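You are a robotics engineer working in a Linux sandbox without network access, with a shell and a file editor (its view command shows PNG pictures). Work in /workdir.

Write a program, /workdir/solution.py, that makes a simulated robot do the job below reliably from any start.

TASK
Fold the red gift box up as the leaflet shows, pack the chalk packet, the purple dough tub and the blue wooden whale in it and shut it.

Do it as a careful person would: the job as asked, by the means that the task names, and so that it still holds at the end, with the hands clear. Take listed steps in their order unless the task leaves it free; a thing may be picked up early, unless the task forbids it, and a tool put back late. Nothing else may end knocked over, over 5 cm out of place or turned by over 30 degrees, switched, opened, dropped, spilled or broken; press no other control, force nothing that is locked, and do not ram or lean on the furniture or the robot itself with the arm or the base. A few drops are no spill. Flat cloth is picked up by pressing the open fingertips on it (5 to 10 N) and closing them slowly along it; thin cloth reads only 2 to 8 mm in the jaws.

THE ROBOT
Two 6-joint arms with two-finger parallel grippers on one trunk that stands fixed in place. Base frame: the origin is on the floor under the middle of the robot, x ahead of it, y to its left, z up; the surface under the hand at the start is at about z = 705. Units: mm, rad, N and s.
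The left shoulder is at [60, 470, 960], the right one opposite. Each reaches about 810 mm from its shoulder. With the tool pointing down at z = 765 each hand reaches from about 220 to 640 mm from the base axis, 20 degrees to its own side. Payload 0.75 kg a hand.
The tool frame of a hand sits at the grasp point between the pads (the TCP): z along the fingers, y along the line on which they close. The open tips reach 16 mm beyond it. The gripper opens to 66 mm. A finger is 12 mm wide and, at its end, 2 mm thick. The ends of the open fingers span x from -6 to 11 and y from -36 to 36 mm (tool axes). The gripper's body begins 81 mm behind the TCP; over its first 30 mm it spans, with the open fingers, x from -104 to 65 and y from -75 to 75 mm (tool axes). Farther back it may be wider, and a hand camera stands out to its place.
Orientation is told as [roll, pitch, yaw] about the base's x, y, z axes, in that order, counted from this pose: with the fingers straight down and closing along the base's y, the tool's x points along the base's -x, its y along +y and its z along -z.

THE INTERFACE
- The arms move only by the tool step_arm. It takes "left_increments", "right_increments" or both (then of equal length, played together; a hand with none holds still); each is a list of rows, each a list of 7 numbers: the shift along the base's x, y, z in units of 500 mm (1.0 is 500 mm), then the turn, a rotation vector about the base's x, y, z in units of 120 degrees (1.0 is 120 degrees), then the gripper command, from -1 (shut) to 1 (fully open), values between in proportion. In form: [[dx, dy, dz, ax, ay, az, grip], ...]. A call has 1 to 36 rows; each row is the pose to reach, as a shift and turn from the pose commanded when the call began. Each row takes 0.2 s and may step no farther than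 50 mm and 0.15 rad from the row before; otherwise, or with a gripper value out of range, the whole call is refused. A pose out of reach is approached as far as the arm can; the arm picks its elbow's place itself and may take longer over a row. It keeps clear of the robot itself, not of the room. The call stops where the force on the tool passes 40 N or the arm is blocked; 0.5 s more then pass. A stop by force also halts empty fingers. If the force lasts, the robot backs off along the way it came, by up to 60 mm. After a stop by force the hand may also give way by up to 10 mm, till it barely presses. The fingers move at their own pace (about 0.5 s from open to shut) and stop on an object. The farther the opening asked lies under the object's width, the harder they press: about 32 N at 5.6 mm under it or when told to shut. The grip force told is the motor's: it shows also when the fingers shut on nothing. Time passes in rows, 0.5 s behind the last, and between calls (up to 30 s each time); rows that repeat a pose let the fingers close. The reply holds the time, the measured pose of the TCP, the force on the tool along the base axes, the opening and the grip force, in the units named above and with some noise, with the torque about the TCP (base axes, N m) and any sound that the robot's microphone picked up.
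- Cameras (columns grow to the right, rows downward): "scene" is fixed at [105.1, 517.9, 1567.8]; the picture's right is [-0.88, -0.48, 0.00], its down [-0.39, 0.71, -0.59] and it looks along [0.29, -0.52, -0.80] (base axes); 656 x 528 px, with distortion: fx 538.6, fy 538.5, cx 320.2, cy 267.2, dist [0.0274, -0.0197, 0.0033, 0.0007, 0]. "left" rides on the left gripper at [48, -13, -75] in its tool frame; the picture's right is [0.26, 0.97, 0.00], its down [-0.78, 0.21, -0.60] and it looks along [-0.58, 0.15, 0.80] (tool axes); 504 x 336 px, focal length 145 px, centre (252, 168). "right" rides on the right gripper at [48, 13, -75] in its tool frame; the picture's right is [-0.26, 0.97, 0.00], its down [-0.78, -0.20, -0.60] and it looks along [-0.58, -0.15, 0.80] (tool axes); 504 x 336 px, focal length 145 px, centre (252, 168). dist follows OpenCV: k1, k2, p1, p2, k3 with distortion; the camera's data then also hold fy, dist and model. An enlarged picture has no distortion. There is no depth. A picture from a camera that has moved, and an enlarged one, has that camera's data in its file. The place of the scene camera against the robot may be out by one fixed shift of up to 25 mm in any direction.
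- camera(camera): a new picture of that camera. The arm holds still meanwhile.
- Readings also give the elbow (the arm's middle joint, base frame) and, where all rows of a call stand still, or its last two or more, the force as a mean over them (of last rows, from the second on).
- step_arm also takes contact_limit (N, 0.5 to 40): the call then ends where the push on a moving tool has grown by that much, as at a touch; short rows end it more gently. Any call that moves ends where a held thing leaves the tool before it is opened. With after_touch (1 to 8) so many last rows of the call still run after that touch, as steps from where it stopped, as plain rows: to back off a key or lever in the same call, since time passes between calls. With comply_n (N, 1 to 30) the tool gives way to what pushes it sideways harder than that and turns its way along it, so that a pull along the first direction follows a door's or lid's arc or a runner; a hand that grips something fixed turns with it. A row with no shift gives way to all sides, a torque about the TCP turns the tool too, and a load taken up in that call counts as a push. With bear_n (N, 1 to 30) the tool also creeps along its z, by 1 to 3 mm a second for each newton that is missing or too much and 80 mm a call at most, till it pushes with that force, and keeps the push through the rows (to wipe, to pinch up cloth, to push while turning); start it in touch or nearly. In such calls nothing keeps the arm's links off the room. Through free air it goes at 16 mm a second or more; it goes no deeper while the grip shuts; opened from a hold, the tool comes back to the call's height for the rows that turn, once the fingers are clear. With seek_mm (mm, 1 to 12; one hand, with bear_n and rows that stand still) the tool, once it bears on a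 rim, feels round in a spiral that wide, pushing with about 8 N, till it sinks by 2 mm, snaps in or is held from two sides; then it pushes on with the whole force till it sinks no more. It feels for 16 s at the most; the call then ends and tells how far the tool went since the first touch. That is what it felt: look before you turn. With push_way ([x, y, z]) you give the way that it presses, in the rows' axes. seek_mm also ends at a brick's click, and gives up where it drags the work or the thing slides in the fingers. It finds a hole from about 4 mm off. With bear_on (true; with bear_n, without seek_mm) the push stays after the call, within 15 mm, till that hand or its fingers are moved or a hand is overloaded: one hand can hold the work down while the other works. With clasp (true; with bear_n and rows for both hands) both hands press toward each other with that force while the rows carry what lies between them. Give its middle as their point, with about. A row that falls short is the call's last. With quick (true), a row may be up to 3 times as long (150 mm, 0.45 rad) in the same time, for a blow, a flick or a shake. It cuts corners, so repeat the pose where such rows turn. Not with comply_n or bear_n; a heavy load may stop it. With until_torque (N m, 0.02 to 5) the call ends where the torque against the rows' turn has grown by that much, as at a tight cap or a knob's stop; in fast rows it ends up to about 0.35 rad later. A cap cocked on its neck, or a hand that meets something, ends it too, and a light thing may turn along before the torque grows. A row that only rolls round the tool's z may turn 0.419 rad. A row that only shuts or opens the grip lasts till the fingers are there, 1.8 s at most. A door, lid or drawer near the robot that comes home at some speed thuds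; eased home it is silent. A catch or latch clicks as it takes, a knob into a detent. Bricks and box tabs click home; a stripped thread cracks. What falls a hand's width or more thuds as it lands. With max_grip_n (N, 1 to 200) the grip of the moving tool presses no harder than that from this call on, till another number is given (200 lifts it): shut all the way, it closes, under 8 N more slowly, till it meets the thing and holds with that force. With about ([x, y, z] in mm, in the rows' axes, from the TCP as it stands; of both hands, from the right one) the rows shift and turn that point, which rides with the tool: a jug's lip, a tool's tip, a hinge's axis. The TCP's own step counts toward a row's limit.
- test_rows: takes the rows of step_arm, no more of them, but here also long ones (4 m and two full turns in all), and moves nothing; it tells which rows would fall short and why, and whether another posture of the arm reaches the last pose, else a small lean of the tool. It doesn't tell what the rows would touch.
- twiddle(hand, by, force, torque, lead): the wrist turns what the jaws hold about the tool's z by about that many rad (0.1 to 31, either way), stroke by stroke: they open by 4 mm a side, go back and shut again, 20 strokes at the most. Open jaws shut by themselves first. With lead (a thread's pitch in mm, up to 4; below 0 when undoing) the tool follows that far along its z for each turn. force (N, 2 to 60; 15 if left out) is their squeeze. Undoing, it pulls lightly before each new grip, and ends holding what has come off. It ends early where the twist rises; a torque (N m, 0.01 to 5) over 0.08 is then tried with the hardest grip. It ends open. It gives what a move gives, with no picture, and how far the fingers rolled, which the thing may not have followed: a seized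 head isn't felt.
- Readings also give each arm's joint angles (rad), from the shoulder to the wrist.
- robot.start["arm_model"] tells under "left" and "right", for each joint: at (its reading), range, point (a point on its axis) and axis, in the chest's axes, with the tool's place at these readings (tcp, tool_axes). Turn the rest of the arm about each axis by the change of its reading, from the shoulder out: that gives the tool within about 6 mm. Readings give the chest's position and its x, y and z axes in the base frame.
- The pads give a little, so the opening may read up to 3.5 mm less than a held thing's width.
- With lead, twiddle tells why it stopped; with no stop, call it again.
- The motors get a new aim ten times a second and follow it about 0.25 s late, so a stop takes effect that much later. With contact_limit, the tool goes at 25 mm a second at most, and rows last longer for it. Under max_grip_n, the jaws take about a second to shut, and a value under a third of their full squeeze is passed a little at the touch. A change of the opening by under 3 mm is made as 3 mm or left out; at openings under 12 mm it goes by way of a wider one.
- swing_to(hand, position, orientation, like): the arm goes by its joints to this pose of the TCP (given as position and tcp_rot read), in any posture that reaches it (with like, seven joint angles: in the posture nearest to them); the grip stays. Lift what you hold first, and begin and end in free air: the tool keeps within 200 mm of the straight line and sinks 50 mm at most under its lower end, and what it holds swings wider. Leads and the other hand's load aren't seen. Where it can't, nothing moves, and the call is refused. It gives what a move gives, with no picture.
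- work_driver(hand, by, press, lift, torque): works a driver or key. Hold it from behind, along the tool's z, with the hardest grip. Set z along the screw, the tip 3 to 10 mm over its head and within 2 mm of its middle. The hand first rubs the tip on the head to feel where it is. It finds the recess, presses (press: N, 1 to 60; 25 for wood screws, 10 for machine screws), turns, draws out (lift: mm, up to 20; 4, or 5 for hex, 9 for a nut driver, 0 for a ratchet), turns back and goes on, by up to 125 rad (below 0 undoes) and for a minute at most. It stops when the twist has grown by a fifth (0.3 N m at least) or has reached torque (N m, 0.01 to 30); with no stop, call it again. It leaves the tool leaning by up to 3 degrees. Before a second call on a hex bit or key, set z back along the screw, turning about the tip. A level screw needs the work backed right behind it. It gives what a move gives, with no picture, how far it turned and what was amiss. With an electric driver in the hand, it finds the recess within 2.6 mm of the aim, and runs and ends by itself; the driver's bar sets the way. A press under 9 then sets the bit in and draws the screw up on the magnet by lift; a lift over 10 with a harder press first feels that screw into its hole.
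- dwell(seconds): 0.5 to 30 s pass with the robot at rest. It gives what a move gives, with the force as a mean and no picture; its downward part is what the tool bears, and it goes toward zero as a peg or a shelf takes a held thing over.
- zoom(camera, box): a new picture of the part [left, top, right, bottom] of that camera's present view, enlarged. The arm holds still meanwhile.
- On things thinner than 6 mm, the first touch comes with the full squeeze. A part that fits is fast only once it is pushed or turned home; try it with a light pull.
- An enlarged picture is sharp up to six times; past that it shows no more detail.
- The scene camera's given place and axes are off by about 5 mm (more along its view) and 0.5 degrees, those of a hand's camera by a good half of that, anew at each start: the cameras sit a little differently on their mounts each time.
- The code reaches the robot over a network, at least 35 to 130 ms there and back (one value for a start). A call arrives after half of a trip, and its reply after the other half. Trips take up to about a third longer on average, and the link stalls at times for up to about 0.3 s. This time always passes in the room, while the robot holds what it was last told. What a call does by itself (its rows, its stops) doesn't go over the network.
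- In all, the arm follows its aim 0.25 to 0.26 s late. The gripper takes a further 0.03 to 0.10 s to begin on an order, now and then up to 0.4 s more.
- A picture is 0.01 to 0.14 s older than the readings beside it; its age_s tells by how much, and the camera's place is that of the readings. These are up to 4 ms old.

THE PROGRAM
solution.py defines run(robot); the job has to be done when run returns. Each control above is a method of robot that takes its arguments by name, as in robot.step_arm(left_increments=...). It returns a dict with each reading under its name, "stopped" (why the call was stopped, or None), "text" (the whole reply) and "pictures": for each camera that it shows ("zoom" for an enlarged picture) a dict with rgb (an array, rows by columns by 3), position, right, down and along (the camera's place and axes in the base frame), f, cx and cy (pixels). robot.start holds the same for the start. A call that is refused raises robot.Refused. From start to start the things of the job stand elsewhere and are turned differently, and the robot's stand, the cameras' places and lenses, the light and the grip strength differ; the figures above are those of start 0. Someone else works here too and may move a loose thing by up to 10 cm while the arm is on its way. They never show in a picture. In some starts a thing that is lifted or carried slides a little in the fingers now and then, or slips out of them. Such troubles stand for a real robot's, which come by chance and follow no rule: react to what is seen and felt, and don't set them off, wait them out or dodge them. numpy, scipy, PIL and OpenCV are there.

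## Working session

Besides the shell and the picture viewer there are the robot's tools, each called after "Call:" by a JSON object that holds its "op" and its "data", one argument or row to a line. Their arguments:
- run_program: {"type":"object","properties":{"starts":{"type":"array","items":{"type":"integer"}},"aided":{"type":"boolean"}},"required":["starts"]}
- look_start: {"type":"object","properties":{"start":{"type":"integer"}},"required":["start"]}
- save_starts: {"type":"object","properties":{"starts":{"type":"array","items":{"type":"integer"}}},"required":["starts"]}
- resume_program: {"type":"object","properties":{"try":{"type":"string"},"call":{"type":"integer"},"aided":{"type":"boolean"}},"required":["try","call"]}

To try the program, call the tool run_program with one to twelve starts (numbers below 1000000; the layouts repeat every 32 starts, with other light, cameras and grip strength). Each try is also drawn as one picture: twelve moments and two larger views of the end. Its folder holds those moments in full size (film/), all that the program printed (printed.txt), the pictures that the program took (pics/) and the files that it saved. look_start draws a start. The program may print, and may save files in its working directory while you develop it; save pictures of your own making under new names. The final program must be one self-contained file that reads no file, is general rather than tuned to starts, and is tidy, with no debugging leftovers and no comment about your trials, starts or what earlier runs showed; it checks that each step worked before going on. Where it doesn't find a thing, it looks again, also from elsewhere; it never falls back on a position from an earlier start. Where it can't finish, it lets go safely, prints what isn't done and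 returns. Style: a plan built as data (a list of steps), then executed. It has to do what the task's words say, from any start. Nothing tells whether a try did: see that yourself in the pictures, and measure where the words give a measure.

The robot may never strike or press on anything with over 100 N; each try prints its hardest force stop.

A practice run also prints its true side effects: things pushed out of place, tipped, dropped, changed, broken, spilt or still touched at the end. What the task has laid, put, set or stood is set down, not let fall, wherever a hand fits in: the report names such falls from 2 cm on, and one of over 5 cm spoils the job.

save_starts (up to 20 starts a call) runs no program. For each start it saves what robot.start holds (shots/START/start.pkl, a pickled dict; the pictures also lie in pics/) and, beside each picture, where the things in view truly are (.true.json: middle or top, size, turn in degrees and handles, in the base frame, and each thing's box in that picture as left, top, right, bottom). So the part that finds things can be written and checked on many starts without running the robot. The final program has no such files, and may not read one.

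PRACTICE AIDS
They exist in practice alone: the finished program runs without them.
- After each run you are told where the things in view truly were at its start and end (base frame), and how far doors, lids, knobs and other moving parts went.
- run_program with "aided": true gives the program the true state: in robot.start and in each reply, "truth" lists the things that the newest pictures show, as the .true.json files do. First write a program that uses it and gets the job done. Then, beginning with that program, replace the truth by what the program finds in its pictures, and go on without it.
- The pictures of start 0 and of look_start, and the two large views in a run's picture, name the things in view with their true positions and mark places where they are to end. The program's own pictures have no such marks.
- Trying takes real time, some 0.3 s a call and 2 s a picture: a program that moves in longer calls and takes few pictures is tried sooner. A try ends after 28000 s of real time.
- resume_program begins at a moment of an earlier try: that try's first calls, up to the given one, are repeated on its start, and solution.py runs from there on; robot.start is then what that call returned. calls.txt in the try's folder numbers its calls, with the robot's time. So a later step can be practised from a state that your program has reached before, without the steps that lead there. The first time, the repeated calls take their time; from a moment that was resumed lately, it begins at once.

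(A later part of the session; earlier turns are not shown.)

```bash
cd /workdir; cat src/f_fold.py src/g_eyes.py src/h_place.py src/m_plan.py src/y_run.py
```

```text
# ---------------------------------------------------------------- folding

TAPER = 0.093       # the pads lean apart behind their tips by this much per mm
SQUARE = -1.5       # roll at which one tip is on the card and the other just over the table
FLUSH = -2.4        # roll at which both touch
FULL_ROLL = 47.0
SLIDES = 42.0       # a flap bent this much more than the roll slides up the pad
PIN = 21.0          # force that pins the card (N)


def set_after(peak):
    """The bend that a crease keeps once it has been bent this far."""
    return max(0.0, 0.6 * (peak - 17))


class Flap:
    """A panel seen along its crease. A narrow strip between two creases may come before it and takes half the bend."""

    def __init__(self, length, strip=0.0):
        self.length, self.strip = length, strip

    def point(self, bend, share=1.0):
        """The point of its outer face at this share of its length."""
        along, normal = np.array([cosd(bend), sind(bend)]), np.array([sind(bend), -cosd(bend)])
        root = self.strip * np.array([cosd(bend / 2), sind(bend / 2)]) + (0, CARD / 2)
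        return root + share * self.length * along + CARD / 2 * normal

    def jaw_gap(self, bend, roll, anchor):
        """The gap at which the outer finger meets it while the inner one stands at anchor."""
        across, up = np.array([cosd(roll), sind(roll)]), np.array([-sind(roll), cosd(roll)])
        edge, normal = self.point(bend) - (anchor, CARD), np.array([sind(bend), -cosd(bend)])
        return edge @ (across - TAPER * up) if bend < roll + 85 else (edge @ normal) / (across @ normal)

    def course(self, bend, most, inmost):
        """Where the inner finger stands, and the (bend, roll) by which the outer one lifts it as far as it can.

        A low flap's edge sticks on the pad and rises with the roll; a steep one slides and can be shut in the jaws."""
        e, h = self.point(bend)
        anchor = max(inmost, e - TAPER * h - OPEN + 4)
        roll = FLUSH if bend < 6 else SQUARE
        held_at, course = (self.point(bend) - (anchor, CARD)) @ (-sind(roll), cosd(roll)), [(bend, roll)]
        while bend - roll < SLIDES and roll < FULL_ROLL and bend < most:
            bend += 3
            edge = self.point(bend) - (anchor, CARD)
            roll = min(FULL_ROLL, heading(edge) - math.degrees(math.asin(held_at / np.linalg.norm(edge))))
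            course.append((bend, roll))
        while bend - roll >= SLIDES and bend < most:
            bend = min(most, bend + 5)
            roll = min(roll + 3.5, FULL_ROLL, heading(self.point(bend, 0.75) - (anchor, CARD)))
            course.append((bend, roll))
        return anchor, course


def ear_poses(box, name, flip, most=140):
    """One finger stands inside the corner, where it backs the side, and the other sweeps the ear round against it."""
    side, _, out, _ = PANELS[name]
    inward, ahead = -box.axes @ PANELS[side][2], box.axes @ out
    anchor = np.array([17.0, -30.0])
    foot = box.at(PANELS[side][1][0], PANELS[name][1][1], CARD) + anchor[0] * inward + anchor[1] * ahead
    overhang = 50 * cosd(box.bends[side]) - 30 * sind(min(0, box.bends[name]))
    swings = np.arange(25, 70)
    clear = anchor[0] - (OPEN + 4) * sind(swings) + 19 * cosd(swings) < -overhang - 8
    first = swings[np.argmax(clear)] if clear.any() else swings[-1]
    tips = [anchor + OPEN * np.array([-sind(first), cosd(first)])]
    for bend in np.linspace(0, most, 15):
        radius = 28 + 4 * bend / 140
        tips.append(radius * np.array([sind(bend), cosd(bend)]) + CARD / 2 * np.array([-cosd(bend), sind(bend)]))
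    return [Section(foot, unit(u * inward + v * ahead), box.axes[:, 2], flip).pose(0, 0, 3.5, min(OPEN, math.hypot(u, v)))
            for u, v in tips - anchor]


def tuck_poses(box, name, flip, most=121):
    """One finger stands on the back wall, and the other draws the ear in toward it."""
    side, _, out, _ = PANELS[name]
    inward, ahead = -box.axes @ PANELS[side][2], box.axes @ out
    anchor = np.array([72.0, 25.0])
    foot = box.at(PANELS[side][1][0], PANELS[name][1][1], CARD) + anchor[0] * inward + anchor[1] * ahead
    tips = [40 * np.array([sind(bend), cosd(bend)]) for bend in np.linspace(22, most, 14)]
    return [Section(foot, unit(u * inward + v * ahead), box.axes[:, 2], flip).pose(0, 0, 5, math.hypot(u, v))
            for u, v in tips - anchor]

# ---------------------------------------------------------------- looking

def lookout(hand, room, point, yaws, distance, slants=()):
    """A pose from which the hand camera sees a point past the fingers, with its rows along y turned by one of the yaws.

    It leans by one of the slants (heading, lean) if it can, and else as little as it must."""
    arm, lens = hand.arm, hand.lens
    tcp, axes = arm.forward(lens['angles'])
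    eye = (lens['position'] - tcp + distance * unit(lens['along'] - 0.53 * lens['down'])) @ axes
    twist, home = 90 - heading(lens['right'] @ axes), heading(arm.shoulder - point)
    for slant in [*slants, *((home, lean) for lean in range(0, 70, 5))]:
        poses = [(point - r @ eye, r) for r in (tool(yaw - twist, *slant) for yaw in yaws)]
        best = max(poses, key=lambda pose: arm.margin([pose]))
        if arm.margin([best]) > 0.2 and is_clear(room, best):
            return best
    raise Failed('a place to look at is out of reach')


def calibration_poses(arm, point):
    """Poses of many kinds from which the hand sees a point on the table."""
    home, poses = heading(arm.shoulder - point), []
    for distance, yaw, lean_to, lean in [(260, 0, 0, 5), (160, 60, 60, 22), (140, 100, -40, 12), (130, 25, 180, 15),
                                         (130, -45, -70, 28), (120, -90, 120, 12), (110, -20, 20, 30)]:
        for more in range(0, 60, 5):
            r = tool(0, home, more) @ DOWN @ tool(home + 180 + yaw, home + lean_to, lean)
            if arm.margin([(point - distance * r[:, 2], r)]) > 0.15 and -r[2, 2] * distance > 85:
                poses.append((point - distance * r[:, 2], r))
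                break
    return poses


def calibrate(arm, pictures, box, trust):
    """Find the arm's joint offsets from pictures of the flat blank, whose place is known to trust (mm).

    Gives the blank and the number of pictures that agree."""
    spread = np.r_[np.radians([1.5, 1.5, 1.5, 2, 2.5, 2]), trust, trust, trust / 5]
    first = np.r_[np.zeros(6), box.origin[:2], box.yaw]
    arm.mount, x, views = find_mount(arm, pictures), first, {}

    def misfit(x):
        origin, axes, rows = np.r_[x[6:8], TABLE], turn(Z, x[8]), [(x - first) / spread]
        for angles, p, r, weight in views.values():
            true_p, true_r = arm.forward(angles + x[:6])
            rows.append(weight @ np.r_[origin + axes @ p - true_p, np.degrees(log_rot(axes @ r @ true_r.T))])
        return np.concatenate(rows)

    for index in [*range(len(pictures))] * 2:
        cam, guess = arm.camera(pictures[index], x[:6]), box.placed(*x[6:])
        if len(views) < 2:
            guess = locate_box(guess, cam, 80, guess.yaw + np.arange(-8, 9, 2))[0]
        seen, doubt, share = fit_box(guess, cam, [12, 12, 12, 3, 3, 2], {})
        p, r = arm.forward(cam['angles'] + x[:6])
        views.pop(index, None)
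        if share > 0.35:
            lever = np.eye(6)
            lever[:3, 3:] = np.radians(np.cross(np.eye(3), p - seen.origin)).T
            noise = lever @ doubt @ lever.T * 4 + np.diag([1.2, 1.2, 1.2, 0.3, 0.3, 0.3]) ** 2
            views[index] = cam['angles'], (p - seen.origin) @ seen.axes, seen.axes.T @ r, np.linalg.inv(np.linalg.cholesky(noise))
            x = least_squares(misfit, x, loss='soft_l1').x
    arm.offsets = x[:6]
    return box.placed(*x[6:]), int(np.sum(np.linalg.norm(misfit(x)[9:].reshape(-1, 6), axis=1) < 5))


# ---------------------------------------------------------------- where the box must stand for a step

def both_sides(points):
    return np.array([(x, side * y, z) for x, y, z in points for side in (1, -1)], float)


# Points on the outside of an open hand, in tool axes.
FINGERS = both_sides([(2, 36, 16), (15, 55, -30), (-15, 55, -30)])
BODY = both_sides([(0, 62, -55), (18, 76, -72), (-18, 76, -72), (0, 76, -98), (0, 30, -72), (64, 28, -71), (64, 28, -93),
                   (-75, 24, -95), (-115, 24, -95), (-115, 24, -135), (35, 35, -200), (-35, 35, -200)])


def on_hand(points, p, r):
    return p[..., None, :] + points @ np.swapaxes(r, -1, -2)


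def is_clear(room, pose):
    """Whether an open hand has room at a pose, as far as is known."""
    return room is None or room.clearance(on_hand(np.vstack([FINGERS, BODY]), *pose[:2])).min() > 15


def stacked(poses):
    return np.array([pose[0] for pose in poses]), np.array([pose[1] for pose in poses])


def ease_of(hand, room, p, r):
    """How easily a hand follows paths that run along the last axis: 0 is at the limit of its reach or room, 1 is at ease."""
    on_table = np.where(p[..., 2] < TABLE + 30, np.minimum(p[..., 0] - room.front, room.LEFT - p[..., 1]), np.inf).min(-1)
    clear = room.clearance(on_hand(np.vstack([FINGERS, BODY]), p, r)).min((-1, -2))
    return np.min([hand.arm.margins(p, r) / 0.2, clear / 25, on_table / 20], 0)


class Places:
    """A grid of places (x, y, yaw) to which the box could be moved, with the one where it stands."""

    STRIDE = np.array([20, 20, 15])
    EFFORT = np.array([1, 1, 3])    # of one stride each way

    def __init__(self, box, room, may_turn):
        self.box, self.room = box, room
        here = np.array([*box.origin[:2], box.yaw])
        low = np.minimum(np.ceil(((230, -60) - here[:2]) / self.STRIDE[:2]), 0).astype(int)
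        high = np.maximum(((600, 620) - here[:2]) // self.STRIDE[:2], 0).astype(int)
        grid = np.mgrid[low[0]:high[0] + 1, low[1]:high[1] + 1, :24 if may_turn else 1]
        self.shape = grid.shape[1:]
        self.all = here + grid.reshape(3, -1).T * self.STRIDE
        self.here = np.ravel_multi_index((*-low, 0), self.shape)
        self.turns = Rotation.from_euler('z', self.all[:, 2:] - box.yaw, degrees=True).as_matrix()

    def carried(self, points, which):
        """Where points that go with the box would be at these places."""
        origins = np.c_[self.all[which, :2], np.full(len(which), self.box.origin[2])]
        return (points - self.box.origin) @ np.swapaxes(self.turns[which], 1, 2) + origins[:, None]

    def seen_from(self, points, which):
        """Where fixed points would be against the box as it stands, were it at these places."""
        origins = np.c_[self.all[which, :2], np.full(len(which), self.box.origin[2])]
        return (points - origins[:, None]) @ self.turns[which] + self.box.origin

    def ease(self, tracks, which, moving=()):
        """How easily the hands follow their tracks, which go with the box, at these places."""
        eases = []
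        for hand, poses in tracks.items():
            p, r = stacked(poses[:-1:max(1, len(poses) // 5)] + poses[-1:])
            eases.append(np.minimum(ease_of(hand, self.room, self.carried(p, which), self.turns[which, None] @ r),
                                    self.box.distance(on_hand(BODY, p, r), moving).min() / 8))
        return np.min(eases, 0)

    def crowding(self):
        """By how much (mm) the box comes too near to other things, and to the table's edge, at each place."""
        which, frames = np.arange(len(self.all)), self.box.frames()
        outline = np.vstack(self.box.corners() + [SAMPLES[name][0][4::12] @ frames[name][0].T + frames[name][1] for name in PANELS])
        middles = self.carried(np.array([self.box.origin, self.box.at(0, 90)]), which)
        corners = self.carried(self.box.corners(['floor'])[0], which)
        return np.maximum(0, [32 - self.room.clearance(self.carried(outline, which)).min(1),
                              np.maximum(self.room.front + 85 - middles[..., 0].min(1),
                                         (self.room.front + 10 - corners[..., 0].min(1)) / 4)])

    def costs(self, toll):
        """The cost of the cheapest way to each place, given the toll for passing each."""
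        lengths = np.linalg.norm(np.moveaxis(np.mgrid[-1:2, -1:2, -1:2], 0, -1) * self.EFFORT, axis=-1)
        cost = np.full(self.shape, np.inf)
        cost.flat[self.here] = 0
        for _ in range(60):
            fenced = np.pad(cost, ((1, 1), (1, 1), (0, 0)), constant_values=np.inf)
            nearest = grey_erosion(fenced, structure=-lengths, mode='wrap')[1:-1, 1:-1]
            cost = np.minimum(cost, nearest + toll.reshape(self.shape))
        return cost.ravel()

    def route(self, cost, to):
        """The cheapest way from here to a place, as a list of places."""
        route = [to]
        while route[0] != self.here:
            apart = self.all - self.all[route[0]]
            apart = np.c_[apart[:, :2], wrap(apart[:, 2])] / self.STRIDE
            near = np.flatnonzero((np.abs(apart).max(1) < 1.5) & (cost < cost[route[0]]))
            route.insert(0, near[np.argmin(cost[near] + np.linalg.norm(apart[near] * self.EFFORT, axis=1))])
        return route


def find_route(box, room, handles, may_turn, wants):
    """A way for the box to a place that suits the first of the wants, and those after it too if possible.

    The handles are the ways to take hold of it; each want rates places."""
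    places = Places(box, room, may_turn)
    near, over = places.crowding()
    crowding = near / 8 + over / 3
    toll = np.where((near <= max(17, near[places.here])) & (over <= max(70, over[places.here])), crowding, np.inf)
    which = np.flatnonzero(np.isfinite(toll))
    held = np.max([places.ease(tracks, which) for tracks in handles], 0)
    toll[which] += np.where(held > min(0.3, held[which == places.here][0] - 0.1), 3 * np.maximum(0, 1 - held), np.inf)
    cost = places.costs(toll)
    which = np.flatnonzero(np.isfinite(cost))
    worth, lasting = -cost[which] / 60 - crowding[which] / 4, 1.0
    for index, want in enumerate(wants):
        ease = want(places, which).max(0)
        if index == 0:
            worth += 12 * np.minimum(ease, 0.6) + 3 * np.minimum(ease, 1.3)
        else:
            lasting = np.minimum(lasting, np.clip(ease - 0.4, 0, 0.8))
            worth += 0.5 * lasting
        keep = np.argsort(-worth)[:500]
        which, worth, lasting = which[keep], worth[keep], np.broadcast_to(lasting, ease.shape)[keep]
    return places.all[places.route(cost, which[0])]

# ---------------------------------------------------------------- the plan

def make_plan(box):
    """The steps in the leaflet's order. The flap is creased less than the wings, since its spring holds the lid shut."""
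    sides = ('right', 'left') if box.axes[0, 0] > 0 else ('left', 'right')
    side, wing = Flap(51.5), Flap(43)
    return [
        *[Crease(f'{name} side', 72, side, most=160, inmost=-25) for name in sides],
        *[SweepEar(f'{name} {end} ear', 58) for end in ('front', 'back') for name in sides],
        Crease('inner wall', 34, Flap(50.5), most=95, inmost=-3, hold=0.5),
        RaiseTop('wall top', 70),
        Crease('front wall', 38, Flap(58), most=82, inmost=-23),
        *[Crease(f'{name} side', 79, side, most=97, inmost=-30) for name in sides],
        RollIn(),
        *[Crease(f'{name} lid wing', 90, wing, most=160, inmost=-30, slack=4) for name in sides],
        Crease('lid flap', 60, wing, most=118, inmost=-30, slack=6, hold=0.5),
        *[TuckEar(f'{name} back ear', 86, slack=4) for name in sides],
        RaiseLid('back wall', 30),
        Pack(CHALK, (-34, 0), 90),
        Pack(TUB, (34, 39), 90),
        Pack(WHALE, (33, -19), 0),
        Shut(),
    ]


def run(robot):
    job, to_do = Job(robot), None
    try:
        job.look_round()
        to_do = make_plan(job.box)
        while to_do:
            job.carry_out(to_do[0], to_do[1:])
            to_do.pop(0)
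        print('The box is folded, packed and shut.')
    except Failed as why:
        print(f'Stopped, since {why}. Not done:', ', '.join(step.name for step in to_do) if to_do else 'the whole job')
    try:
        job.let_go()
        job.park(job.left)
    except Failed as why:
        print(f'The hands could not be taken clear, since {why}.')
```

```bash
cd /workdir; cat src/i_skills.py
```

```text
# ---------------------------------------------------------------- the steps of folding

class Step:
    """A step of the plan. It has several variants; for each, tracks gives the poses of the hands that it needs."""

    variants, tries, moving = (1, -1), 4, ()

    def tracks(self, job, variant):
        return {job.left: self.poses(job.box, variant)}

    def eases(self, job, places, which):
        """How easy each variant would be with the box at these places."""
        return np.array([places.ease(self.tracks(job, variant), which, self.moving) for variant in self.variants])

    def will_do(self, job):
        """Whether the work can go on although the last try has not quite got there."""
        return False


class Bend(Step):
    """A step that is done once a panel is seen to stay at its goal."""

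    def __init__(self, panel, goal, slack=10):
        self.panel, self.goal, self.slack = panel, goal, slack
        self.name = f'fold the {panel}'

    def bend(self, box):
        return box.bends[self.panel]

    def done(self, job):
        return self.bend(job.box) >= self.goal

    def will_do(self, job):
        return self.bend(job.box) >= self.goal - self.slack


def plant(hand, pose, grip, aside=np.zeros(3)):
    """Set the fingertips down on the card."""
    if hand.fly(raised(shifted(pose, aside), 68), raised(pose, 8), within=1.2):
        raise Failed('the hand met something on its way down')
    hand.play([raised(pose, h) for h in (5, 3, 1.5, 0.5, 0, 0, 0, 0)], [0, 0, 0, 0, 0, 5, 11, 14], max_grip_n=grip)


def bear(hand, poses, force, **options):
    """Run through the poses while pressing the card to the table."""
    force = min(force, hand.most_push)
    stopped = hand.play(poses, force - 3, bear_n=force, push_way=[0, 0, -1], **options)
    if stopped and force > PIN:
        hand.most_push = force - 2      # with this arm's friction, so hard a push trips the force stop
    return stopped


def let_spring_back(job, section):
    """Ease the jaws open round a flap and lift them off it."""
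    hand = job.left
    e, h, roll = section.inner_tip(hand)
    gaps = np.linspace(hand.gap, OPEN, 2 + int((OPEN - hand.gap) / 9))
    rolls = np.linspace(roll, max(roll - 15, 15), len(gaps))
    hand.play([jaws(section.pose(e, h + 3, *at), told) for *at, told in
               zip([roll, roll, *rolls, rolls[-1]], [gaps[0], gaps[0], *gaps, OPEN], [hand.goal[2]] * 3 + [*gaps])])
    if e < -14:
        hand.move(raised(hand.goal, 65))
        return
    # The card may cling to a fingertip that is near the crease. Rolling the hand back pries it off.
    for roll in (3, -15, -25):
        hand.move(section.pose(e, h + 5, min(roll + 20, rolls[-1]), OPEN), section.pose(e - 1, h + 7 - roll * 1.1, roll, OPEN))
        hand.move(raised(hand.goal, 70))
        if fit_box(job.box, hand.view(), [6, 6, 2, 0.3, 0.3, 2], job.doubts)[2] > 0.35:
            return


class Crease(Bend):
    """One finger pins the card beside a crease while the other lifts the flap, a little farther with each stroke."""

    tries = 9

    def __init__(self, panel, goal, flap, most, inmost, slack=10, hold=30):
        super().__init__(panel, goal, slack)
        self.flap, self.most, self.inmost, self.hold = flap, most, inmost, hold
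        self.grips = cycle((9, 10.5, 8))

    def course(self, box):
        return self.flap.course(max(0.0, self.bend(box)) + (self.panel == 'front wall'), self.most, self.inmost)

    def poses(self, box, flip):
        section, (anchor, course) = box.section(self.panel, flip), self.course(box)
        gap = self.flap.jaw_gap(*course[0], anchor)
        closing = np.linspace(OPEN, gap, 3 + int(max(0, OPEN - gap) / 8))
        poses = [jaws(section.pose(anchor, CARD, SQUARE, max(gap, told)), told) for told in closing]
        for bend, roll in course[:1] * 2 + course + course[-1:] * 2:
            gap = max(CARD, self.flap.jaw_gap(bend, roll, anchor))
            poses.append(jaws(section.pose(anchor, CARD, roll, gap), max(0, gap - 8)))
        return poses

    def tracks(self, job, flip):
        """The coming stroke, and the last one."""
        return {job.left: self.poses(job.box, flip)[::4] + self.poses(job.box.bent({self.panel: self.goal - 15}), flip)[-1:]}

    def lift_by_edge(self, hand, section, anchor, course):
        """A low flap hangs on the pad by friction alone. Too light a grip drops it, and too hard a one drags the pinning finger."""
        rolls, gaps = [roll for _, roll in course], [self.flap.jaw_gap(*at, anchor) for at in course]
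        pose = section.pose(anchor, CARD, rolls[0], OPEN)
        plant(hand, pose, next(self.grips), 14 * section.out)
        bear(hand, [pose] * 3, PIN)
        e, _, roll = section.inner_tip(hand)
        trim = rolls[0] - roll
        closing = np.arange(OPEN, gaps[0] + min(0, anchor - e) - 13, -3.3)
        bear(hand, [jaws(section.pose(anchor, CARD, rolls[0] + trim, max(gaps[0] + anchor - e, told)), told)
                    for told in (OPEN, *closing, closing[-1])], PIN)
        if hand.squeeze > 2:
            rows = [(2, rolls[0], gaps[0]), (4, rolls[0], gaps[0]), *zip(np.linspace(5, 8, len(course)), rolls, gaps)]
            bear(hand, [jaws(section.pose(anchor - pull, CARD, roll, gap), gap - 10)
                        for pull, roll, gap in np.add(rows + rows[-1:], (0, trim, hand.gap - gaps[0]))], PIN)

    def perform(self, job, flip):
        hand = job.left
        job.look_before(hand, self.poses(job.box, flip)[0])
        section, (anchor, course) = job.box.section(self.panel, flip), self.course(job.box)
        first, peak = course[0][0], course[-1][0]
        if peak - course[-1][1] < SLIDES and first < 30:
            self.lift_by_edge(hand, section, anchor, course)
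        else:
            poses, grip = self.poses(job.box, flip), 11 if peak > 120 else 8
            plant(hand, poses[0], grip, 14 * section.out)
            bear(hand, poses, 1.9 * grip)
        if peak >= self.most:
            job.session.call('dwell', seconds=self.hold)
        job.expect({self.panel: max(first, set_after(peak))}, 15)
        let_spring_back(job, section)
        job.expect({ear: job.box.bends[ear] for ear in offspring(self.panel)[1:] if 'ear' in ear}, 8)
        if self.panel == 'front wall':
            job.lock({'wall top': 45, 'inner wall': 37})    # from above, three bends in a row can't be told apart


class RaiseTop(Bend):
    """The outer finger slides under the inner wall, pinches the narrow wall top by its far crease, and rolls it up.

    The first strokes only start the crease. The last ones go on past square, and hold it there."""

    tries, FIRST, LAST, ANCHOR = 8, 3, 2, -18
    # How far that fingertip has come in since the pinch, and its height over the pinning one.
    ARC = np.array([(0, -2.2), (0.7, -1.9), (1.2, -0.7), (2, 0.6), (3, 1.9), (4.3, 3.1), (5.8, 4), (7.3, 4.5), (9, 4.6)])

    def __init__(self, panel, goal):
        super().__init__(panel, goal)
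        self.strokes = 0

    def bend(self, box):
        """A picture hardly tells this bend from the next one, so the two are taken together."""
        return box.bends['wall top'] + box.bends['inner wall']

    def done(self, job):
        return self.strokes >= self.FIRST + self.LAST and super().done(job)

    def rolling(self, section, gap):
        tips = between_rows(self.ARC, 2) * (-1, 1) + (gap, 0)
        rows = [(self.ANCHOR - 4, min(24, heading(tip)), np.linalg.norm(tip)) for tip in tips]
        if self.strokes >= self.FIRST:
            rows += [*np.linspace(rows[-1], (-8, FULL_ROLL, 4), 12)[1:]]
        return [jaws(section.pose(e, CARD, roll, gap), 0) for e, roll, gap in rows]

    def poses(self, box, flip):
        section = box.section('wall top', flip)
        under = zip([SQUARE, SQUARE, 0, 4, 8, 10, 10, 8, 5, 2, -2, -5], [OPEN, OPEN, *np.linspace(62, 29, 10)])
        rolling = self.rolling(section, 25)
        return [section.pose(self.ANCHOR, CARD, *at) for at in under] + [rolling[0], rolling[-1]]

    def perform(self, job, flip):
        hand = job.left
        job.look_before(hand, self.poses(job.box, flip)[0])
        section, (*under, pinch, _) = job.box.section('wall top', flip), self.poses(job.box, flip)
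        plant(hand, under[0], 12, 18 * section.out)
        if not bear(hand, under + [jaws(pinch, told) for told in (25, 21, 17, 13, 0, 0, 0)], PIN) and hand.gap > 13:
            poses = self.rolling(section, hand.gap)
            bear(hand, poses[:1] * 2 + poses[:4], 26, max_grip_n=14)
            if not bear(hand, poses[4:] + poses[-1:] * 2, 26, max_grip_n=25):
                self.strokes += 1
                if self.strokes > self.FIRST:
                    job.session.call('dwell', seconds=30)
        job.expect({'wall top': 48}, 15)
        let_spring_back(job, section)
        job.lock({'inner wall': job.box.bends['inner wall']})


class SweepEar(Bend):
    """Turn an ear inward, round a finger that stands in the corner."""

    grip, push, hold, back_to, rest = 12, 19, 0.5, 7, 72

    def poses(self, box, flip):
        return ear_poses(box, self.panel, flip)

    def stroke(self, hand, poses):
        return hand.path([poses[0], poses[0], *poses, (None, None, poses[-1][2] - 4), (None,)], swivel=0.08)

    def perform(self, job, flip):
        hand, side = job.left, PANELS[self.panel][0]
        job.look_before(hand, self.poses(job.box, flip)[0])
        poses = self.poses(job.box, flip)
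        plant(hand, poses[0], self.grip)
        bear(hand, self.stroke(hand, poses), self.push)
        job.session.call('dwell', seconds=self.hold)
        off = hand.pose()[0] - poses[-1][0] + 4 * Z
        hand.move((poses[-1][0] + off,), (None,), *[shifted(pose, off) for pose in poses[:self.back_to - 1:-1]], swivel=0.12)
        hand.move(raised(hand.goal, 70))
        job.expect({self.panel: self.rest}, 20)
        job.expect({side: job.box.bends[side]}, 7)


class TuckEar(SweepEar):
    """Draw a back ear on past square, so that the back wall will rise behind it."""

    grip, push, hold, back_to, rest = 30, 16, 30, 2, 92

    def poses(self, box, flip):
        return tuck_poses(box, self.panel, flip)

    def stroke(self, hand, poses):
        return poses[:1] * 2 + poses + poses[-1:] * 2


def front_bends(wall, top, inner, rest):
    """The bends of the front wall and the two panels on it, and of the sides and ears that it takes in."""
    return ({name: rest for name in PANELS if name.endswith(('side', 'front ear'))}
            | {'front wall': wall, 'wall top': top, 'inner wall': inner})


def inner_wall_point(wall, over, far):
    """(e, h) from the front crease of a point on the outside of the inner wall, which is bent over against the front wall."""
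    return (np.array([0, CARD / 2]) + 51 * toward(wall)[:2] + 7 * toward(wall + min(85, 0.62 * over))[:2]
            + far * toward(wall + over)[:2] + CARD / 2 * toward(wall + over - 90)[:2])


class RollIn(Step):
    """While one hand pins the lid, the other pushes the front wall up to the ears and folds its inner wall down over them.

    Then it draws the two tabs into the floor, and presses them home from above."""

    name, tries = 'roll the front wall over the ears and click it home', 8
    # The flip, how far back the lid is pinned, and the lean of the hand that does so.
    variants = [(flip, *pin) for flip in (1, -1) for pin in ((170, 10), (210, 30), (255, 50))]
    # How much of the push the outer finger gives, its tip's height, the roll and the gap.
    FOLD = [(1, 42, -35, 42), (0.8, 41, -22, 38), (0.5, 40, -8, 35), (0.25, 36, 3, 32), (0.1, 30, 8, 28), (0, 24, 8, 24)]
    # The inner fingertip's height, the roll and the gap. The finger rises, which helps the tabs over the floor.
    SQUEEZE = [(22, 6, 22), (26, 3, 16), (28, 1, 12)]
    STATES = [front_bends(*bends) for bends in ((89.5, 85, 95, 89.5), (86, 80, 62, 89), (55, 52, 68, 83), (51, 48, 42, 82))]

    def __init__(self):
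        self.doubled, self.presses = False, 0

    def poses(self, box, flip, beyond=9.0):
        """Down behind the wall, and through the fold with a push aimed so far beyond it; or just round a doubled wall."""
        section, wall = box.section('front wall', flip), box.bends['front wall']
        fold = [(1 - share * beyond, *rest) for share, *rest in self.FOLD]
        outside, top = 51 * cosd(wall) + 30, 51 * sind(wall)
        rows = ([(16, 85, 0, OPEN), (16, 45, 0, OPEN), (16, 20, 0, OPEN), fold[-1]] if wall > 75
                else [(outside, 90, *fold[0][2:]), (outside, top, *fold[0][2:]), *fold])
        return [section.pose(*row, 1) for row in rows]

    def tracks(self, job, variant):
        flip, far, lean = variant
        back = heading(job.box.axes[:, 1])
        axes = tool(back + 180, back, lean)
        return {job.left: self.poses(job.box, flip)[1:],
                job.right: [(job.box.at(0, far, CARD) - TIP * axes[:, 2], axes, OPEN)]}

    def done(self, job):
        return job.session.clicks >= 2 and self.presses > 0

    def will_do(self, job):
        return self.doubled and job.box.bends['front wall'] > 82

    def draw_home(self, hand, section):
        """Squeeze the two walls together and slide slowly down them, which draws the tabs into the floor."""
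        for h, roll, gap in self.SQUEEZE:
            hand.move(jaws(section.pose(2 - gap, h, roll, gap), gap - 12), (None,), step=2, max_grip_n=22)
        for h, push in ((24, 10), (17, 18), (10, 18), (3, 18)):
            poses = hand.path([jaws(section.pose(-8.5, h, 0, 10), 0)], step=0.25)
            if hand.session.clicks >= 2 or hand.play(poses, push):
                break

    def roll(self, job, variant):
        hand, flip, sprung = job.left, variant[0], job.box.bends['front wall'] <= 75
        if sprung:
            job.session.clicks, (pin,) = 0, self.tracks(job, variant)[job.right]
            job.approach(job.right, raised(pin, 70))
            plant(job.right, pin, 8)
            bear(job.right, [pin] * 3, 14)
        job.look_before(hand, job.box.section('front wall', flip).pose(-30, 20, 0, OPEN))
        section, poses = job.box.section('front wall', flip), self.poses(job.box, flip)
        hand.fly(raised(poses[0], 10), poses[0], within=1.5)
        stopped = hand.move(*poses[1:3], (None,), step=3, max_grip_n=16)
        e, _, roll = section.inner_tip(hand)
        short = np.clip(e + hand.gap * cosd(roll) - 1, 0, 12) if sprung else 0
        stopped = stopped or hand.move(*self.poses(job.box, flip, 9 + short)[2:], (None,), step=3, swivel=0.05)
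        if sprung:
            job.right.move(raised(job.right.goal, 60), step=10)
        if not stopped and hand.gap < 42:
            self.draw_home(hand, section)
        self.doubled, self.presses = hand.gap < 10.5, 0
        hand.move(jaws(raised(hand.goal, 3), OPEN), (None,), (None,), (None,), max_grip_n=200)
        hand.move(raised(hand.goal, 80), step=10)
        job.park(job.right)

    def pressing(self, job):
        """Both fingertips on the top of the doubled wall."""
        poses = [Section(job.box.section('front wall').point(-6, 57), job.box.axes[:, 0], Z, flip).pose(0, 0, 0, OPEN, 0)
                 for flip in (1, -1)]
        pose = max(poses, key=lambda pose: ease_of(job.left, job.room, *stacked([pose])))
        return shifted(pose, -2.5 * pose[1][:, 0])

    def press(self, job):
        hand = job.left
        job.look_before(hand, raised(self.pressing(job), -40))
        pose = self.pressing(job)
        plant(hand, pose, 8)
        bear(hand, [pose] * 10, 30)
        hand.move(raised(pose, 60), step=10)
        self.presses += 1

    def perform(self, job, variant):
        self.press(job) if self.doubled and self.presses < 2 else self.roll(job, variant)
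        if job.session.clicks >= 2:
            self.doubled = True
            job.lock(self.STATES[0])
        else:
            self.doubled &= job.tell_apart(job.overview(60, np.array([0, 180]), 400), self.STATES, 7)[0] is self.STATES[0]
            job.lock({'inner wall': job.box.bends['inner wall']})


def lid_point(wall, lid, far):
    """(e, h) from the back crease of a point on the outside of the lid, this far from its own crease."""
    return (np.array([0, CARD / 2]) + 51 * toward(wall)[:2] + far * toward(wall + lid)[:2]
            + CARD / 2 * toward(wall + lid - 90)[:2])


class RaiseLid(Bend):
    """One hand tips the box by its front wall, so that the other can get under the lid and stand it up."""

    variants = [(holder, flip, lean, slide) for holder, leans, slides in (('left', (0,), (0, 60, 120)), ('right', (-35, 0, 35), (0,)))
                for flip in (1, -1) for lean in leans for slide in slides]
    # The box's tilt, the share of its slide toward the lifting hand, and that hand's e and h.
    COURSE = np.array([(20, 0, 215, 68), (20, 0, 160, 68), (8, 0, 158, 70), (-4, 0, *lid_point(23, 12, 118)),
                       (-6, 0.15, *lid_point(35, 19, 118)), (-6, 0.45, *lid_point(50, 28, 118)),
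                       (-6, 0.75, *lid_point(63, 37, 118)), (-6, 1, *lid_point(76, 45, 118))])

    def hold(self, box, variant, tilt, share):
        _, flip, lean, slide = variant
        front = box.section('front wall', flip)
        pose = leaned(front.pose(-3.4, 14, 0, 0, 0), front.point(-3.4, 14), turn(front.out, lean))
        return shifted(leaned(pose, front.point(1.5, 0), turn(box.axes[:, 0], tilt)), -front.out * share * slide)

    def tracks(self, job, variant):
        holder, lifter = (job.left, job.right)[::1 if variant[0] == 'left' else -1]
        back = job.box.section('back wall')
        axes = tool(heading(back.out) + 180, heading(back.out), 62)
        rows = between_rows(self.COURSE, 6)
        return {holder: [self.hold(job.box, variant, 0, 0)] + [self.hold(job.box, variant, *row[:2]) for row in rows],
                lifter: [(back.point(e + share * variant[3], h) - TIP * axes[:, 2], axes, 40)
                         for _, share, e, h in [(0, 0, 228, 68), *rows]]}

    def perform(self, job, variant):
        holder, lifter = self.tracks(job, variant)
        job.park(lifter)
        job.look_before(holder, self.hold(job.box, variant, 0, 0))
        holding, lifting = self.tracks(job, variant).values()
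        job.take_wall(holder, holding[0], 25)
        back = job.box.axes[:, 1]
        job.approach(lifter, raised(shifted(lifting[0], 10 * back), 50))
        lifter.fly(lifting[0], within=3)
        holder.play([self.hold(job.box, variant, tilt, 0) for tilt in (*np.linspace(0, 20, 8), 20)])
        if not play_together({holder: holding[1:] + holding[-1:], lifter: lifting[1:] + lifting[-1:]}):
            job.session.call('dwell', seconds=30)
            lifter.play(lifting[:18:-2])
        lifter.move(shifted(lifter.goal, 80 * back))
        holder.move(self.hold(job.box, variant, 0, 1))
        job.leave_wall(holder)
        job.box = job.box.placed(*job.box.at(0, variant[3])[:2], job.box.yaw)
        job.expect({'back wall': 45}, 15)
        job.expect({'lid': 13}, 5)
        job.park(job.right)
```

```bash
cd /workdir; cat src/l_job.py src/k_shut.py
```

```text
# ---------------------------------------------------------------- the job

class Job:
    """The two hands, and what is known of the box, the presents and the room."""

    def __init__(self, robot):
        self.session = Session(robot)
        self.left, self.right = Hand(self.session, 'left'), Hand(self.session, 'right')
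        self.box = self.room = None
        self.doubts = {}        # how far each bend may be off (degrees)
        self.places = {}        # where each present was last seen, and its yaw
        self.surveyed = False   # whether the box has been seen whole since it was last touched

    # ---- getting about

    @property
    def safe_height(self):
        return max(TABLE + 50, self.box.top if self.box else 0) + 45

    def over(self, hand, pose):
        return hand.arm.pulled_in(raised(pose, max(0, self.safe_height - fingertips(pose)[2])))

    def approach(self, hand, pose):
        """Bring an empty hand to a pose from above."""
        if fingertips(hand.pose())[2] < self.safe_height - 10:
            hand.move(self.over(hand, hand.goal))
        if hand.gap < OPEN - 2:
            hand.move((None, None, OPEN), (None,), (None,), max_grip_n=200)
        hand.swing(self.over(hand, pose))
        if fingertips(pose)[2] < self.safe_height and hand.fly(hand.arm.pulled_in(pose)):
            raise Failed('the hand met something on its way down')

    def park(self, hand):
        spot = np.array([330, 1.1 * hand.arm.shoulder[1], TABLE + 320])
        if np.linalg.norm(hand.pose()[0] - spot) > 40:
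            self.approach(hand, (spot, DOWN))

    def make_way_for(self, hand):
        self.park(self.right if hand is self.left else self.left)

    def look_at(self, hand, point, yaws, distance, slants=()):
        self.approach(hand, lookout(hand, self.room, point, yaws, distance, slants))

    # ---- keeping track of the box

    def expect(self, bends, doubt):
        self.box = self.box.bent(bends)
        self.doubts |= dict.fromkeys(bends, doubt)

    def lock(self, bends):
        """Take note of creases that can no longer move."""
        self.box = self.box.bent(bends)
        self.doubts = {name: doubt for name, doubt in self.doubts.items() if name not in bends}

    def refit(self, box, cam, spread, least_share):
        """Fit the box to a picture, and keep the result if enough of its edges bear it out."""
        box, covariance, share = fit_box(box, cam, spread, self.doubts)
        if share > least_share:
            self.box = box
            left = np.maximum(2.5, 1.5 * np.sqrt(np.diag(covariance)[6:]))
            self.doubts = {name: min(doubt, new, 8) for (name, doubt), new in zip(self.doubts.items(), left)}
        return share > least_share

    def rescan(self, box, cam, fresh, least_share):
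        """Search a picture for bends that have just changed, given with their doubts, and then fit the whole box."""
        for name, doubt in fresh.items():
            box = fit_box(box, cam, [4, 4, 1, 0.2, 0.2, 1.5], {other: 3 for other in self.doubts if other != name})[0]
            box = box.bent({name: scan_bend([(box, cam)], name, box.bends[name], doubt)})
        return self.refit(box, cam, [4, 4, 2, 0.3, 0.3, 1.5], least_share)

    def survey(self):
        """Find the box and its bends from high above it, looking wider and from elsewhere if need be."""
        fresh, yaws = {name: doubt for name, doubt in self.doubts.items() if doubt > 10}, np.array([0, 180])
        for reach, swivel, turned, distance in ((40, 10, 0, 420), (160, 40, 0, 460), (260, 180, 70, 460), (260, 180, -70, 460)):
            cam = self.overview(reach, turned + yaws, distance, [*fresh] if reach < 100 else [])
            box = locate_box(self.box, cam, reach, self.box.yaw + np.arange(-swivel, swivel + 1, 5))[0]
            if self.rescan(box, cam, fresh, 0.8 - reach / 1500):
                break
        else:
            raise Failed('the box is not to be seen')
        # One view leaves two bends open for a low panel at the box's side, and tends to make it look flat.
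        low = {name: self.box.bends[name] for name in fresh if PANELS[name][2][0] and self.box.bends[name] < 60}
        unsure = {name: doubt for name, doubt in fresh.items() if self.doubts[name] > 5 or reach > 100 or name in low}
        if unsure:
            first, cam = (self.box, cam), self.overview(40, yaws + 50, 330, [*unsure], 1)
            self.rescan(self.box, cam, unsure, 0.7)
            for name, bend in low.items():
                both = bend, self.box.bends[name]
                self.box = self.box.bent({name: max(both) if np.ptp(both) < 16 else scan_bend([first, (self.box, cam)], name, 30, 14)})
        self.box, self.surveyed = self.box.placed(*self.box.origin[:2], self.box.yaw), True

    def overview(self, reach, yaws, distance, panels=(), across=0):
        """A picture of the box, from over its middle or from beyond the outer edges of some panels."""
        corners = np.vstack(self.box.corners())
        middle = (corners.min(0) + corners.max(0)) / 2
        if panels:
            outer = np.mean([SAMPLES[name][0].mean(0) + 60 * PANELS[name][2] for name in panels], 0)
            x, y, z = self.box.local(middle)
            point = self.box.at(x + across * (outer[0] - x), min(outer[1], self.box.local(corners)[:, 1].max() + 30), z)
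        self.look_at(self.left, point if panels else middle, self.box.yaw + yaws, distance)
        return self.left.view(corners + reach * np.sign(corners - middle) * (1, 1, 0))

    def tell_apart(self, cam, states, doubt):
        """Take the box to be in that one of some states which fits a picture best. Gives it, and the share of edges found."""
        fits = []
        for bends in states:
            box = locate_box(self.box.bent(bends), cam, 60, self.box.yaw + np.arange(-15, 16, 5))[0]
            fits.append((*fit_box(box, cam, [4, 4, 2, 0.3, 0.3, 1.5], {}), bends))
        box, _, share, bends = max(fits, key=lambda fit: fit[2])
        self.box = box.placed(*box.origin[:2], box.yaw)
        self.expect(bends, doubt)
        return bends, share

    def look_before(self, hand, pose):
        """Look at the box from just above where the hand is going, so that the arm's errors cancel."""
        self.surveyed = False
        self.approach(hand, raised(pose, 110))
        cam = hand.view()
        if not self.refit(self.box, cam, [3, 3, 2, 0.3, 0.3, 0.7], 0.65):
            self.doubts = dict.fromkeys(self.doubts, 10)
            if not self.refit(self.box, cam, [5, 5, 2, 0.3, 0.3, 1.5], 0.5):
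                raise Failed('the box is not where it was')

    # ---- keeping track of the presents

    def on_ground(self, place):
        """The point of the box's floor, the tray's floor or the table under a place."""
        return np.r_[place[:2], TABLE + (CARD if self.box.holds(place) else TRAY_FLOOR * self.room.in_tray(place))]

    def find(self, present):
        """Look for a present where it was last, then farther round, then in the box and in the tray."""
        last = self.places[present.name][0]
        for point, reach, yaws in ((last, 110, (0, 180)), (last, 220, (90, -90)), (self.box.origin, 220, (45, -135)),
                                   (self.room.tray[0], 260, (45, -135))):
            hand, point = self.left if point[1] > 0 else self.right, self.on_ground(point)
            self.make_way_for(hand)
            self.look_at(hand, point, yaws, 200 + reach)
            cam = hand.view(point + block(*[(-reach - 40, reach + 40)] * 2, 0, 0))
            seen = present.find(cam, point, reach, self.room.is_open)
            if seen:
                self.places[present.name] = self.on_ground(seen[0]), seen[1]
                return
        raise Failed(f'the {present.name} is not to be seen')

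    # ---- moving the box

    def take_wall(self, hand, pose, force):
        if hand.fly(jaws(shifted(pose, -55 * pose[1][:, 2]), 38), jaws(pose, 38), within=1.5):
            raise Failed('the hand met something on its way down')
        hand.move((None, None, 0), (None,), (None,), max_grip_n=force)
        if not 1 < hand.gap < 14:
            raise Failed('the hand has missed the wall')

    def leave_wall(self, hand):
        hand.move((None, None, 34), (None,), (None,))
        hand.move(shifted(hand.goal, -60 * hand.goal[1][:, 2]))

    def handles(self, box):
        """Poses by which the box can be moved: holding a side that stands, or else pressing on its floor."""
        sides = [name for name in ('left side', 'right side') if box.bends[name] > 60]
        if not sides:
            return [Section(box.at(0, y), box.axes[:, axis], Z, flip).pose(0, CARD, 0, OPEN, 0)
                    for y, axis in ((40, 0), (40, 1)) for flip in (1, -1)]
        return [box.section(name, flip).pose(*(26 * toward(box.bends[name])[:2]), box.bends[name] - 90, 0, 0)
                for name in sides for flip in (1, -1)]

    def move_box(self, route):
        """Slide the box along the route, as far as one hold can take it. True if that is about all the way."""
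        hand = self.left
        tracks = list(zip(*[self.handles(self.box.placed(*place)) for place in route]))

        def range_of(index):
            eases = [float(ease_of(hand, self.room, *stacked(tracks[index][:n + 1]))) for n in range(len(route))]
            clear = self.box.distance(on_hand(BODY, *tracks[index][0][:2])).min() > 5
            return clear, sum(ease > 0.2 for ease in eases), eases[-1] if eases[-1] > 0.2 else eases[0]

        index = max(range(len(tracks)), key=range_of)
        count = max(2, range_of(index)[1])
        self.look_before(hand, tracks[index][0])
        first = self.handles(self.box)[index]
        track = [shifted(pose, first[0] - tracks[index][0][0]) for pose in tracks[index][:count]]
        if first[2] == OPEN:
            plant(hand, first, 8)
            bear(hand, hand.path([first, *track, track[-1]], step=8), 12)
            hand.move(raised(jaws(hand.pose(), OPEN), 40))
        else:
            self.take_wall(hand, first, 20)
            hand.move(*[raised(pose, 1) for pose in track], (None,), step=12, swivel=0.06)
            self.leave_wall(hand)
        moved = self.box.placed(*route[count - 1])
        self.places |= {name: (moved.at(*self.box.local(place)), yaw + moved.yaw - self.box.yaw)
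                        for name, (place, yaw) in self.places.items() if self.box.holds(place)}
        self.box = moved
        return count >= len(route) - 1

    def make_room(self, step, later):
        """Move the box till the hands can do this step, and give the variant that they do most easily."""
        arrived = True
        for moves in range(6):
            places = Places(self.box, self.room, False)
            eases = step.eases(self, places, [places.here])[:, 0]
            if max(eases) > 0.55 - 0.1 * moves and arrived:
                break
            handles = self.handles(self.box)
            route = find_route(self.box, self.room, [{self.left: [pose]} for pose in handles], handles[0][2] < OPEN,
                               [partial(other.eases, self) for other in (step, *later[:7])])
            if len(route) < 2:
                break
            arrived = self.move_box(route)
            self.survey()
        if max(eases) < -0.3:
            raise Failed('there is no place where the hands can do it')
        return step.variants[int(np.argmax(eases))]

    # ---- getting to know the place

    def calibrate(self, hand, first, point, box, trust):
        pictures = [first]
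        for pose in calibration_poses(hand.arm, point):
            if is_clear(self.room, pose):
                hand.fly(pose)
                pictures.append(hand.picture())
        box, agreeing = calibrate(hand.arm, pictures, box, trust)
        hand.goal = (*hand.pose(), OPEN)
        return box, agreeing, pictures

    def find_blank(self):
        """Find the flat blank, and learn the left arm's errors from it. Gives the pictures taken."""
        for x, y, yaw in ((400, 280, 0), (400, 280, 180), (380, 100, 90), (380, 480, -90)):
            point = np.array([x, y, TABLE])
            self.look_at(self.left, point, (yaw,), 460)
            first = self.left.picture()
            box, cover = locate_box(Box(point, np.eye(3)), self.left.arm.camera(first), 280, np.arange(0, 360, 6))
            if cover > 0.4:
                point = np.clip(box.origin, (350, 250, 0), (450, 400, TABLE))
                box, agreeing, pictures = self.calibrate(self.left, first, point, box, 40)
                if agreeing >= 4:
                    self.box = box
                    return pictures
        raise Failed('the flat box is not to be seen')

    def find_presents(self):
        """Find the tray and what lies in it. Gives the tray and the pictures taken."""
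        hand, pictures, point = self.right, [], np.array([420, -150, TABLE + TRAY_FLOOR])
        for yaw, reach in ((90, 260), (90, 200), (-90, 260), (0, 260), (180, 260)):
            self.look_at(hand, point, (yaw,), 440)
            pictures.append(hand.picture(point + block((-reach, reach), (-reach, reach), 0, 0)))
            cam = hand.arm.camera(pictures[-1])
            tub = TUB.find(cam, point, reach)
            if tub and np.linalg.norm(tub[0] - point) < 40:
                found = {present: present.find(cam, tub[0], 125) for present in (CHALK, TUB, WHALE)}
                if all(found.values()):
                    self.places = {present.name: place for present, place in found.items()}
                    return find_tray(cam, tub[0]), pictures
            point = tub[0] if tub else point
        raise Failed('the presents are not to be seen')

    def look_round(self):
        self.park(self.right)
        pictures = self.find_blank()
        for y, yaw in ((420, 0), (130, 0), (480, -90)):
            self.look_at(self.left, np.array([520, y, TABLE]), (yaw,), 440)
            pictures.append(self.left.picture())
        cams = [self.left.arm.camera(picture) for picture in pictures]
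        self.survey()
        self.park(self.left)
        end = min((self.box.at(0, y) for y in (-110, 230)), key=lambda point: point[1])
        self.look_at(self.right, end, (90, -90), 420)
        pictures = self.calibrate(self.right, self.right.picture(), end, self.box, 5)[2]
        tray, more = self.find_presents()
        self.room = Room(cams + [self.right.arm.camera(picture) for picture in pictures + more], self.box, tray)
        self.park(self.right)

    # ---- working through the plan

    def let_go(self):
        """Open both hands and lift them clear."""
        for hand in (self.left, self.right):
            if fingertips(hand.pose())[2] < self.safe_height - 10:
                if hand.gap > 25 and hand.squeeze > 4:
                    hand.touch(fingertips(hand.pose())[2] - TABLE)
                hand.move(jaws(hand.pose(), min(OPEN, hand.gap + 20)), (None,), (None,), max_grip_n=200)
                hand.move(self.over(hand, hand.goal))
        self.park(self.right)

    def carry_out(self, step, later):
        """Try a step till it is seen to be done."""
        tries, mishaps, trouble = 0, 0, Failed('it has not worked in several tries')
        while True:
            if not self.surveyed:
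                self.survey()
            spent = tries >= step.tries or mishaps > 4
            if step.done(self) or spent and step.will_do(self):
                return
            if spent:
                raise trouble
            try:
                variant = self.make_room(step, later)
                self.surveyed = False
                step.perform(self, variant)
                tries += 1
            except Failed as why:
                mishaps, trouble, self.surveyed = mishaps + 1, why, False
                self.let_go()

# ---------------------------------------------------------------- shutting

class Shut(Step):
    """The left hand swings the lid over and presses it home; the right one steadies the box and then steers the flap into it."""

    name, variants, moving = 'shut the lid', list(product((0, 180), (0, 30, -30))), offspring('lid')
    # The bends of the back wall and the lid, and the lean of the left hand.
    OVER = [(60, 12, 62), (75, 14, 62), (88, 17, 58), (89, 40, 50), (89, 58, 45)]
    HOME = [(88, 85, 36), (89, 89, 30), (90, 91, 28)]
    # The right fingertip's e and h from the front crease, and its lean.
    STEADY, RISE = [(22, 70, 42), (20, 42, 42), (CARD + 3, 42, 42)], [(26, 55, 45), (30, 135, 55), (14, 135, 55)]
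    # The left hand's course as above, with the right fingertip's e and h.
    STEER = [(89, 58, 45, 14, 135), (89, 58, 45, -10, 110), (88, 64, 45, -14, 96), (87, 70, 45, -17, 82),
             (87, 75, 45, -20, 72), (87, 79, 43, -21, 68), (87, 82, 42, -12, 68)]
    # The bends of the back wall, the lid and its flap when shut, and when more and more open.
    STATES = [dict(zip(('back wall', 'lid', 'lid flap'), bends))
              for bends in ((88, 92, 88), (86, 82, 92), (85, 73, 85), (82, 64, 75), (78, 57, 75), (70, 45, 75),
                            (52, 52, 80))]

    def __init__(self):
        self.misses, self.shut = 0, False

    def on_lid(self, box, flip, wall, lid, lean):
        back = box.section('back wall')
        axes = tool(heading(back.out) + flip, heading(back.out), lean)
        return back.point(*lid_point(wall, lid, 105)) - (TIP + 2) * axes[:, 2], axes, 40

    def in_front(self, box, slant, e, h, lean=55):
        front = box.section('front wall')
        axes = tool(heading(front.out) + slant + 180, heading(front.out) + slant, lean)
        return front.point(e, h) - TIP * axes[:, 2], axes, 0

    def swing_over(self, box, flip):
        """The left hand's way from behind the lid, as it stands, till the wings are in the box."""
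        wall, lid = box.bends['back wall'], box.bends['lid']
        ahead = [at for at in self.OVER[:-1] if sum(at[:2]) > wall + lid] + self.OVER[-1:]
        first = self.on_lid(box, flip, wall, lid, ahead[0][2])
        clear = (25 + 40 * max(0, cosd(wall + lid))) * box.axes[:, 1] + 25 * max(0, -cosd(wall + lid)) * Z
        return [shifted(first, clear), first, *[self.on_lid(box, flip, *at) for at in ahead]]

    def tracks(self, job, variant):
        flip, slant = variant
        return {job.left: self.swing_over(job.box, flip) + [self.on_lid(job.box, flip, *self.HOME[-1])],
                job.right: [self.in_front(job.box, slant, *at) for at in self.STEADY + self.RISE + [self.STEER[-2][3:]]]}

    def done(self, job):
        return self.shut

    def perform(self, job, variant):
        (flip, slant), left, right = variant, job.left, job.right
        behind, over = partial(self.on_lid, job.box, flip), self.swing_over(job.box, flip)
        job.park(left)
        job.look_before(right, self.in_front(job.box, slant, *self.STEADY[-1]))
        in_front = partial(self.in_front, job.box, slant)
        right.fly(*[in_front(*at) for at in self.STEADY], within=1.5)
        job.approach(left, over[0])
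        left.move(*over[1:], (None,), step=5)
        right.move(*[in_front(*at) for at in self.RISE], step=8)
        rows = between_rows(self.STEER, 6) - (0, 0, 0, 3 * self.misses, 0)
        stopped = play_together({left: [behind(*row[:3]) for row in rows], right: [in_front(*row[3:]) for row in rows]},
                                contact_limit=16)
        right.move(in_front(20, 85), in_front(28, 150), step=8)
        if not stopped:
            left.move(*[behind(*at) for at in self.HOME], (None,), (None,), step=2, contact_limit=12)
            for _ in range(3):
                job.session.call('dwell', seconds=30)       # creases that are held lose some of their spring
        left.move(raised(shifted(left.goal, 20 * job.box.axes[:, 1]), 110), step=8)
        job.park(right)
        self.misses += 1
        self.inspect(job)

    def inspect(self, job):
        """See from the side, by its outline, how far the lid stands open."""
        middle = job.box.at(0, 0, 60)
        slants = [(job.box.yaw + side, lean) for lean in (45, 35) for side in (180, 0, -135, -45, -90, 135, 45)]
        job.look_at(job.left, middle, (0, 90, 180, -90), 320, slants)
        bends, share = job.tell_apart(job.left.view(middle + block((-150, 150), (-150, 150), -60, 90)), self.STATES, 4)
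        self.shut = job.surveyed = bends is self.STATES[0] and share > 0.7
```

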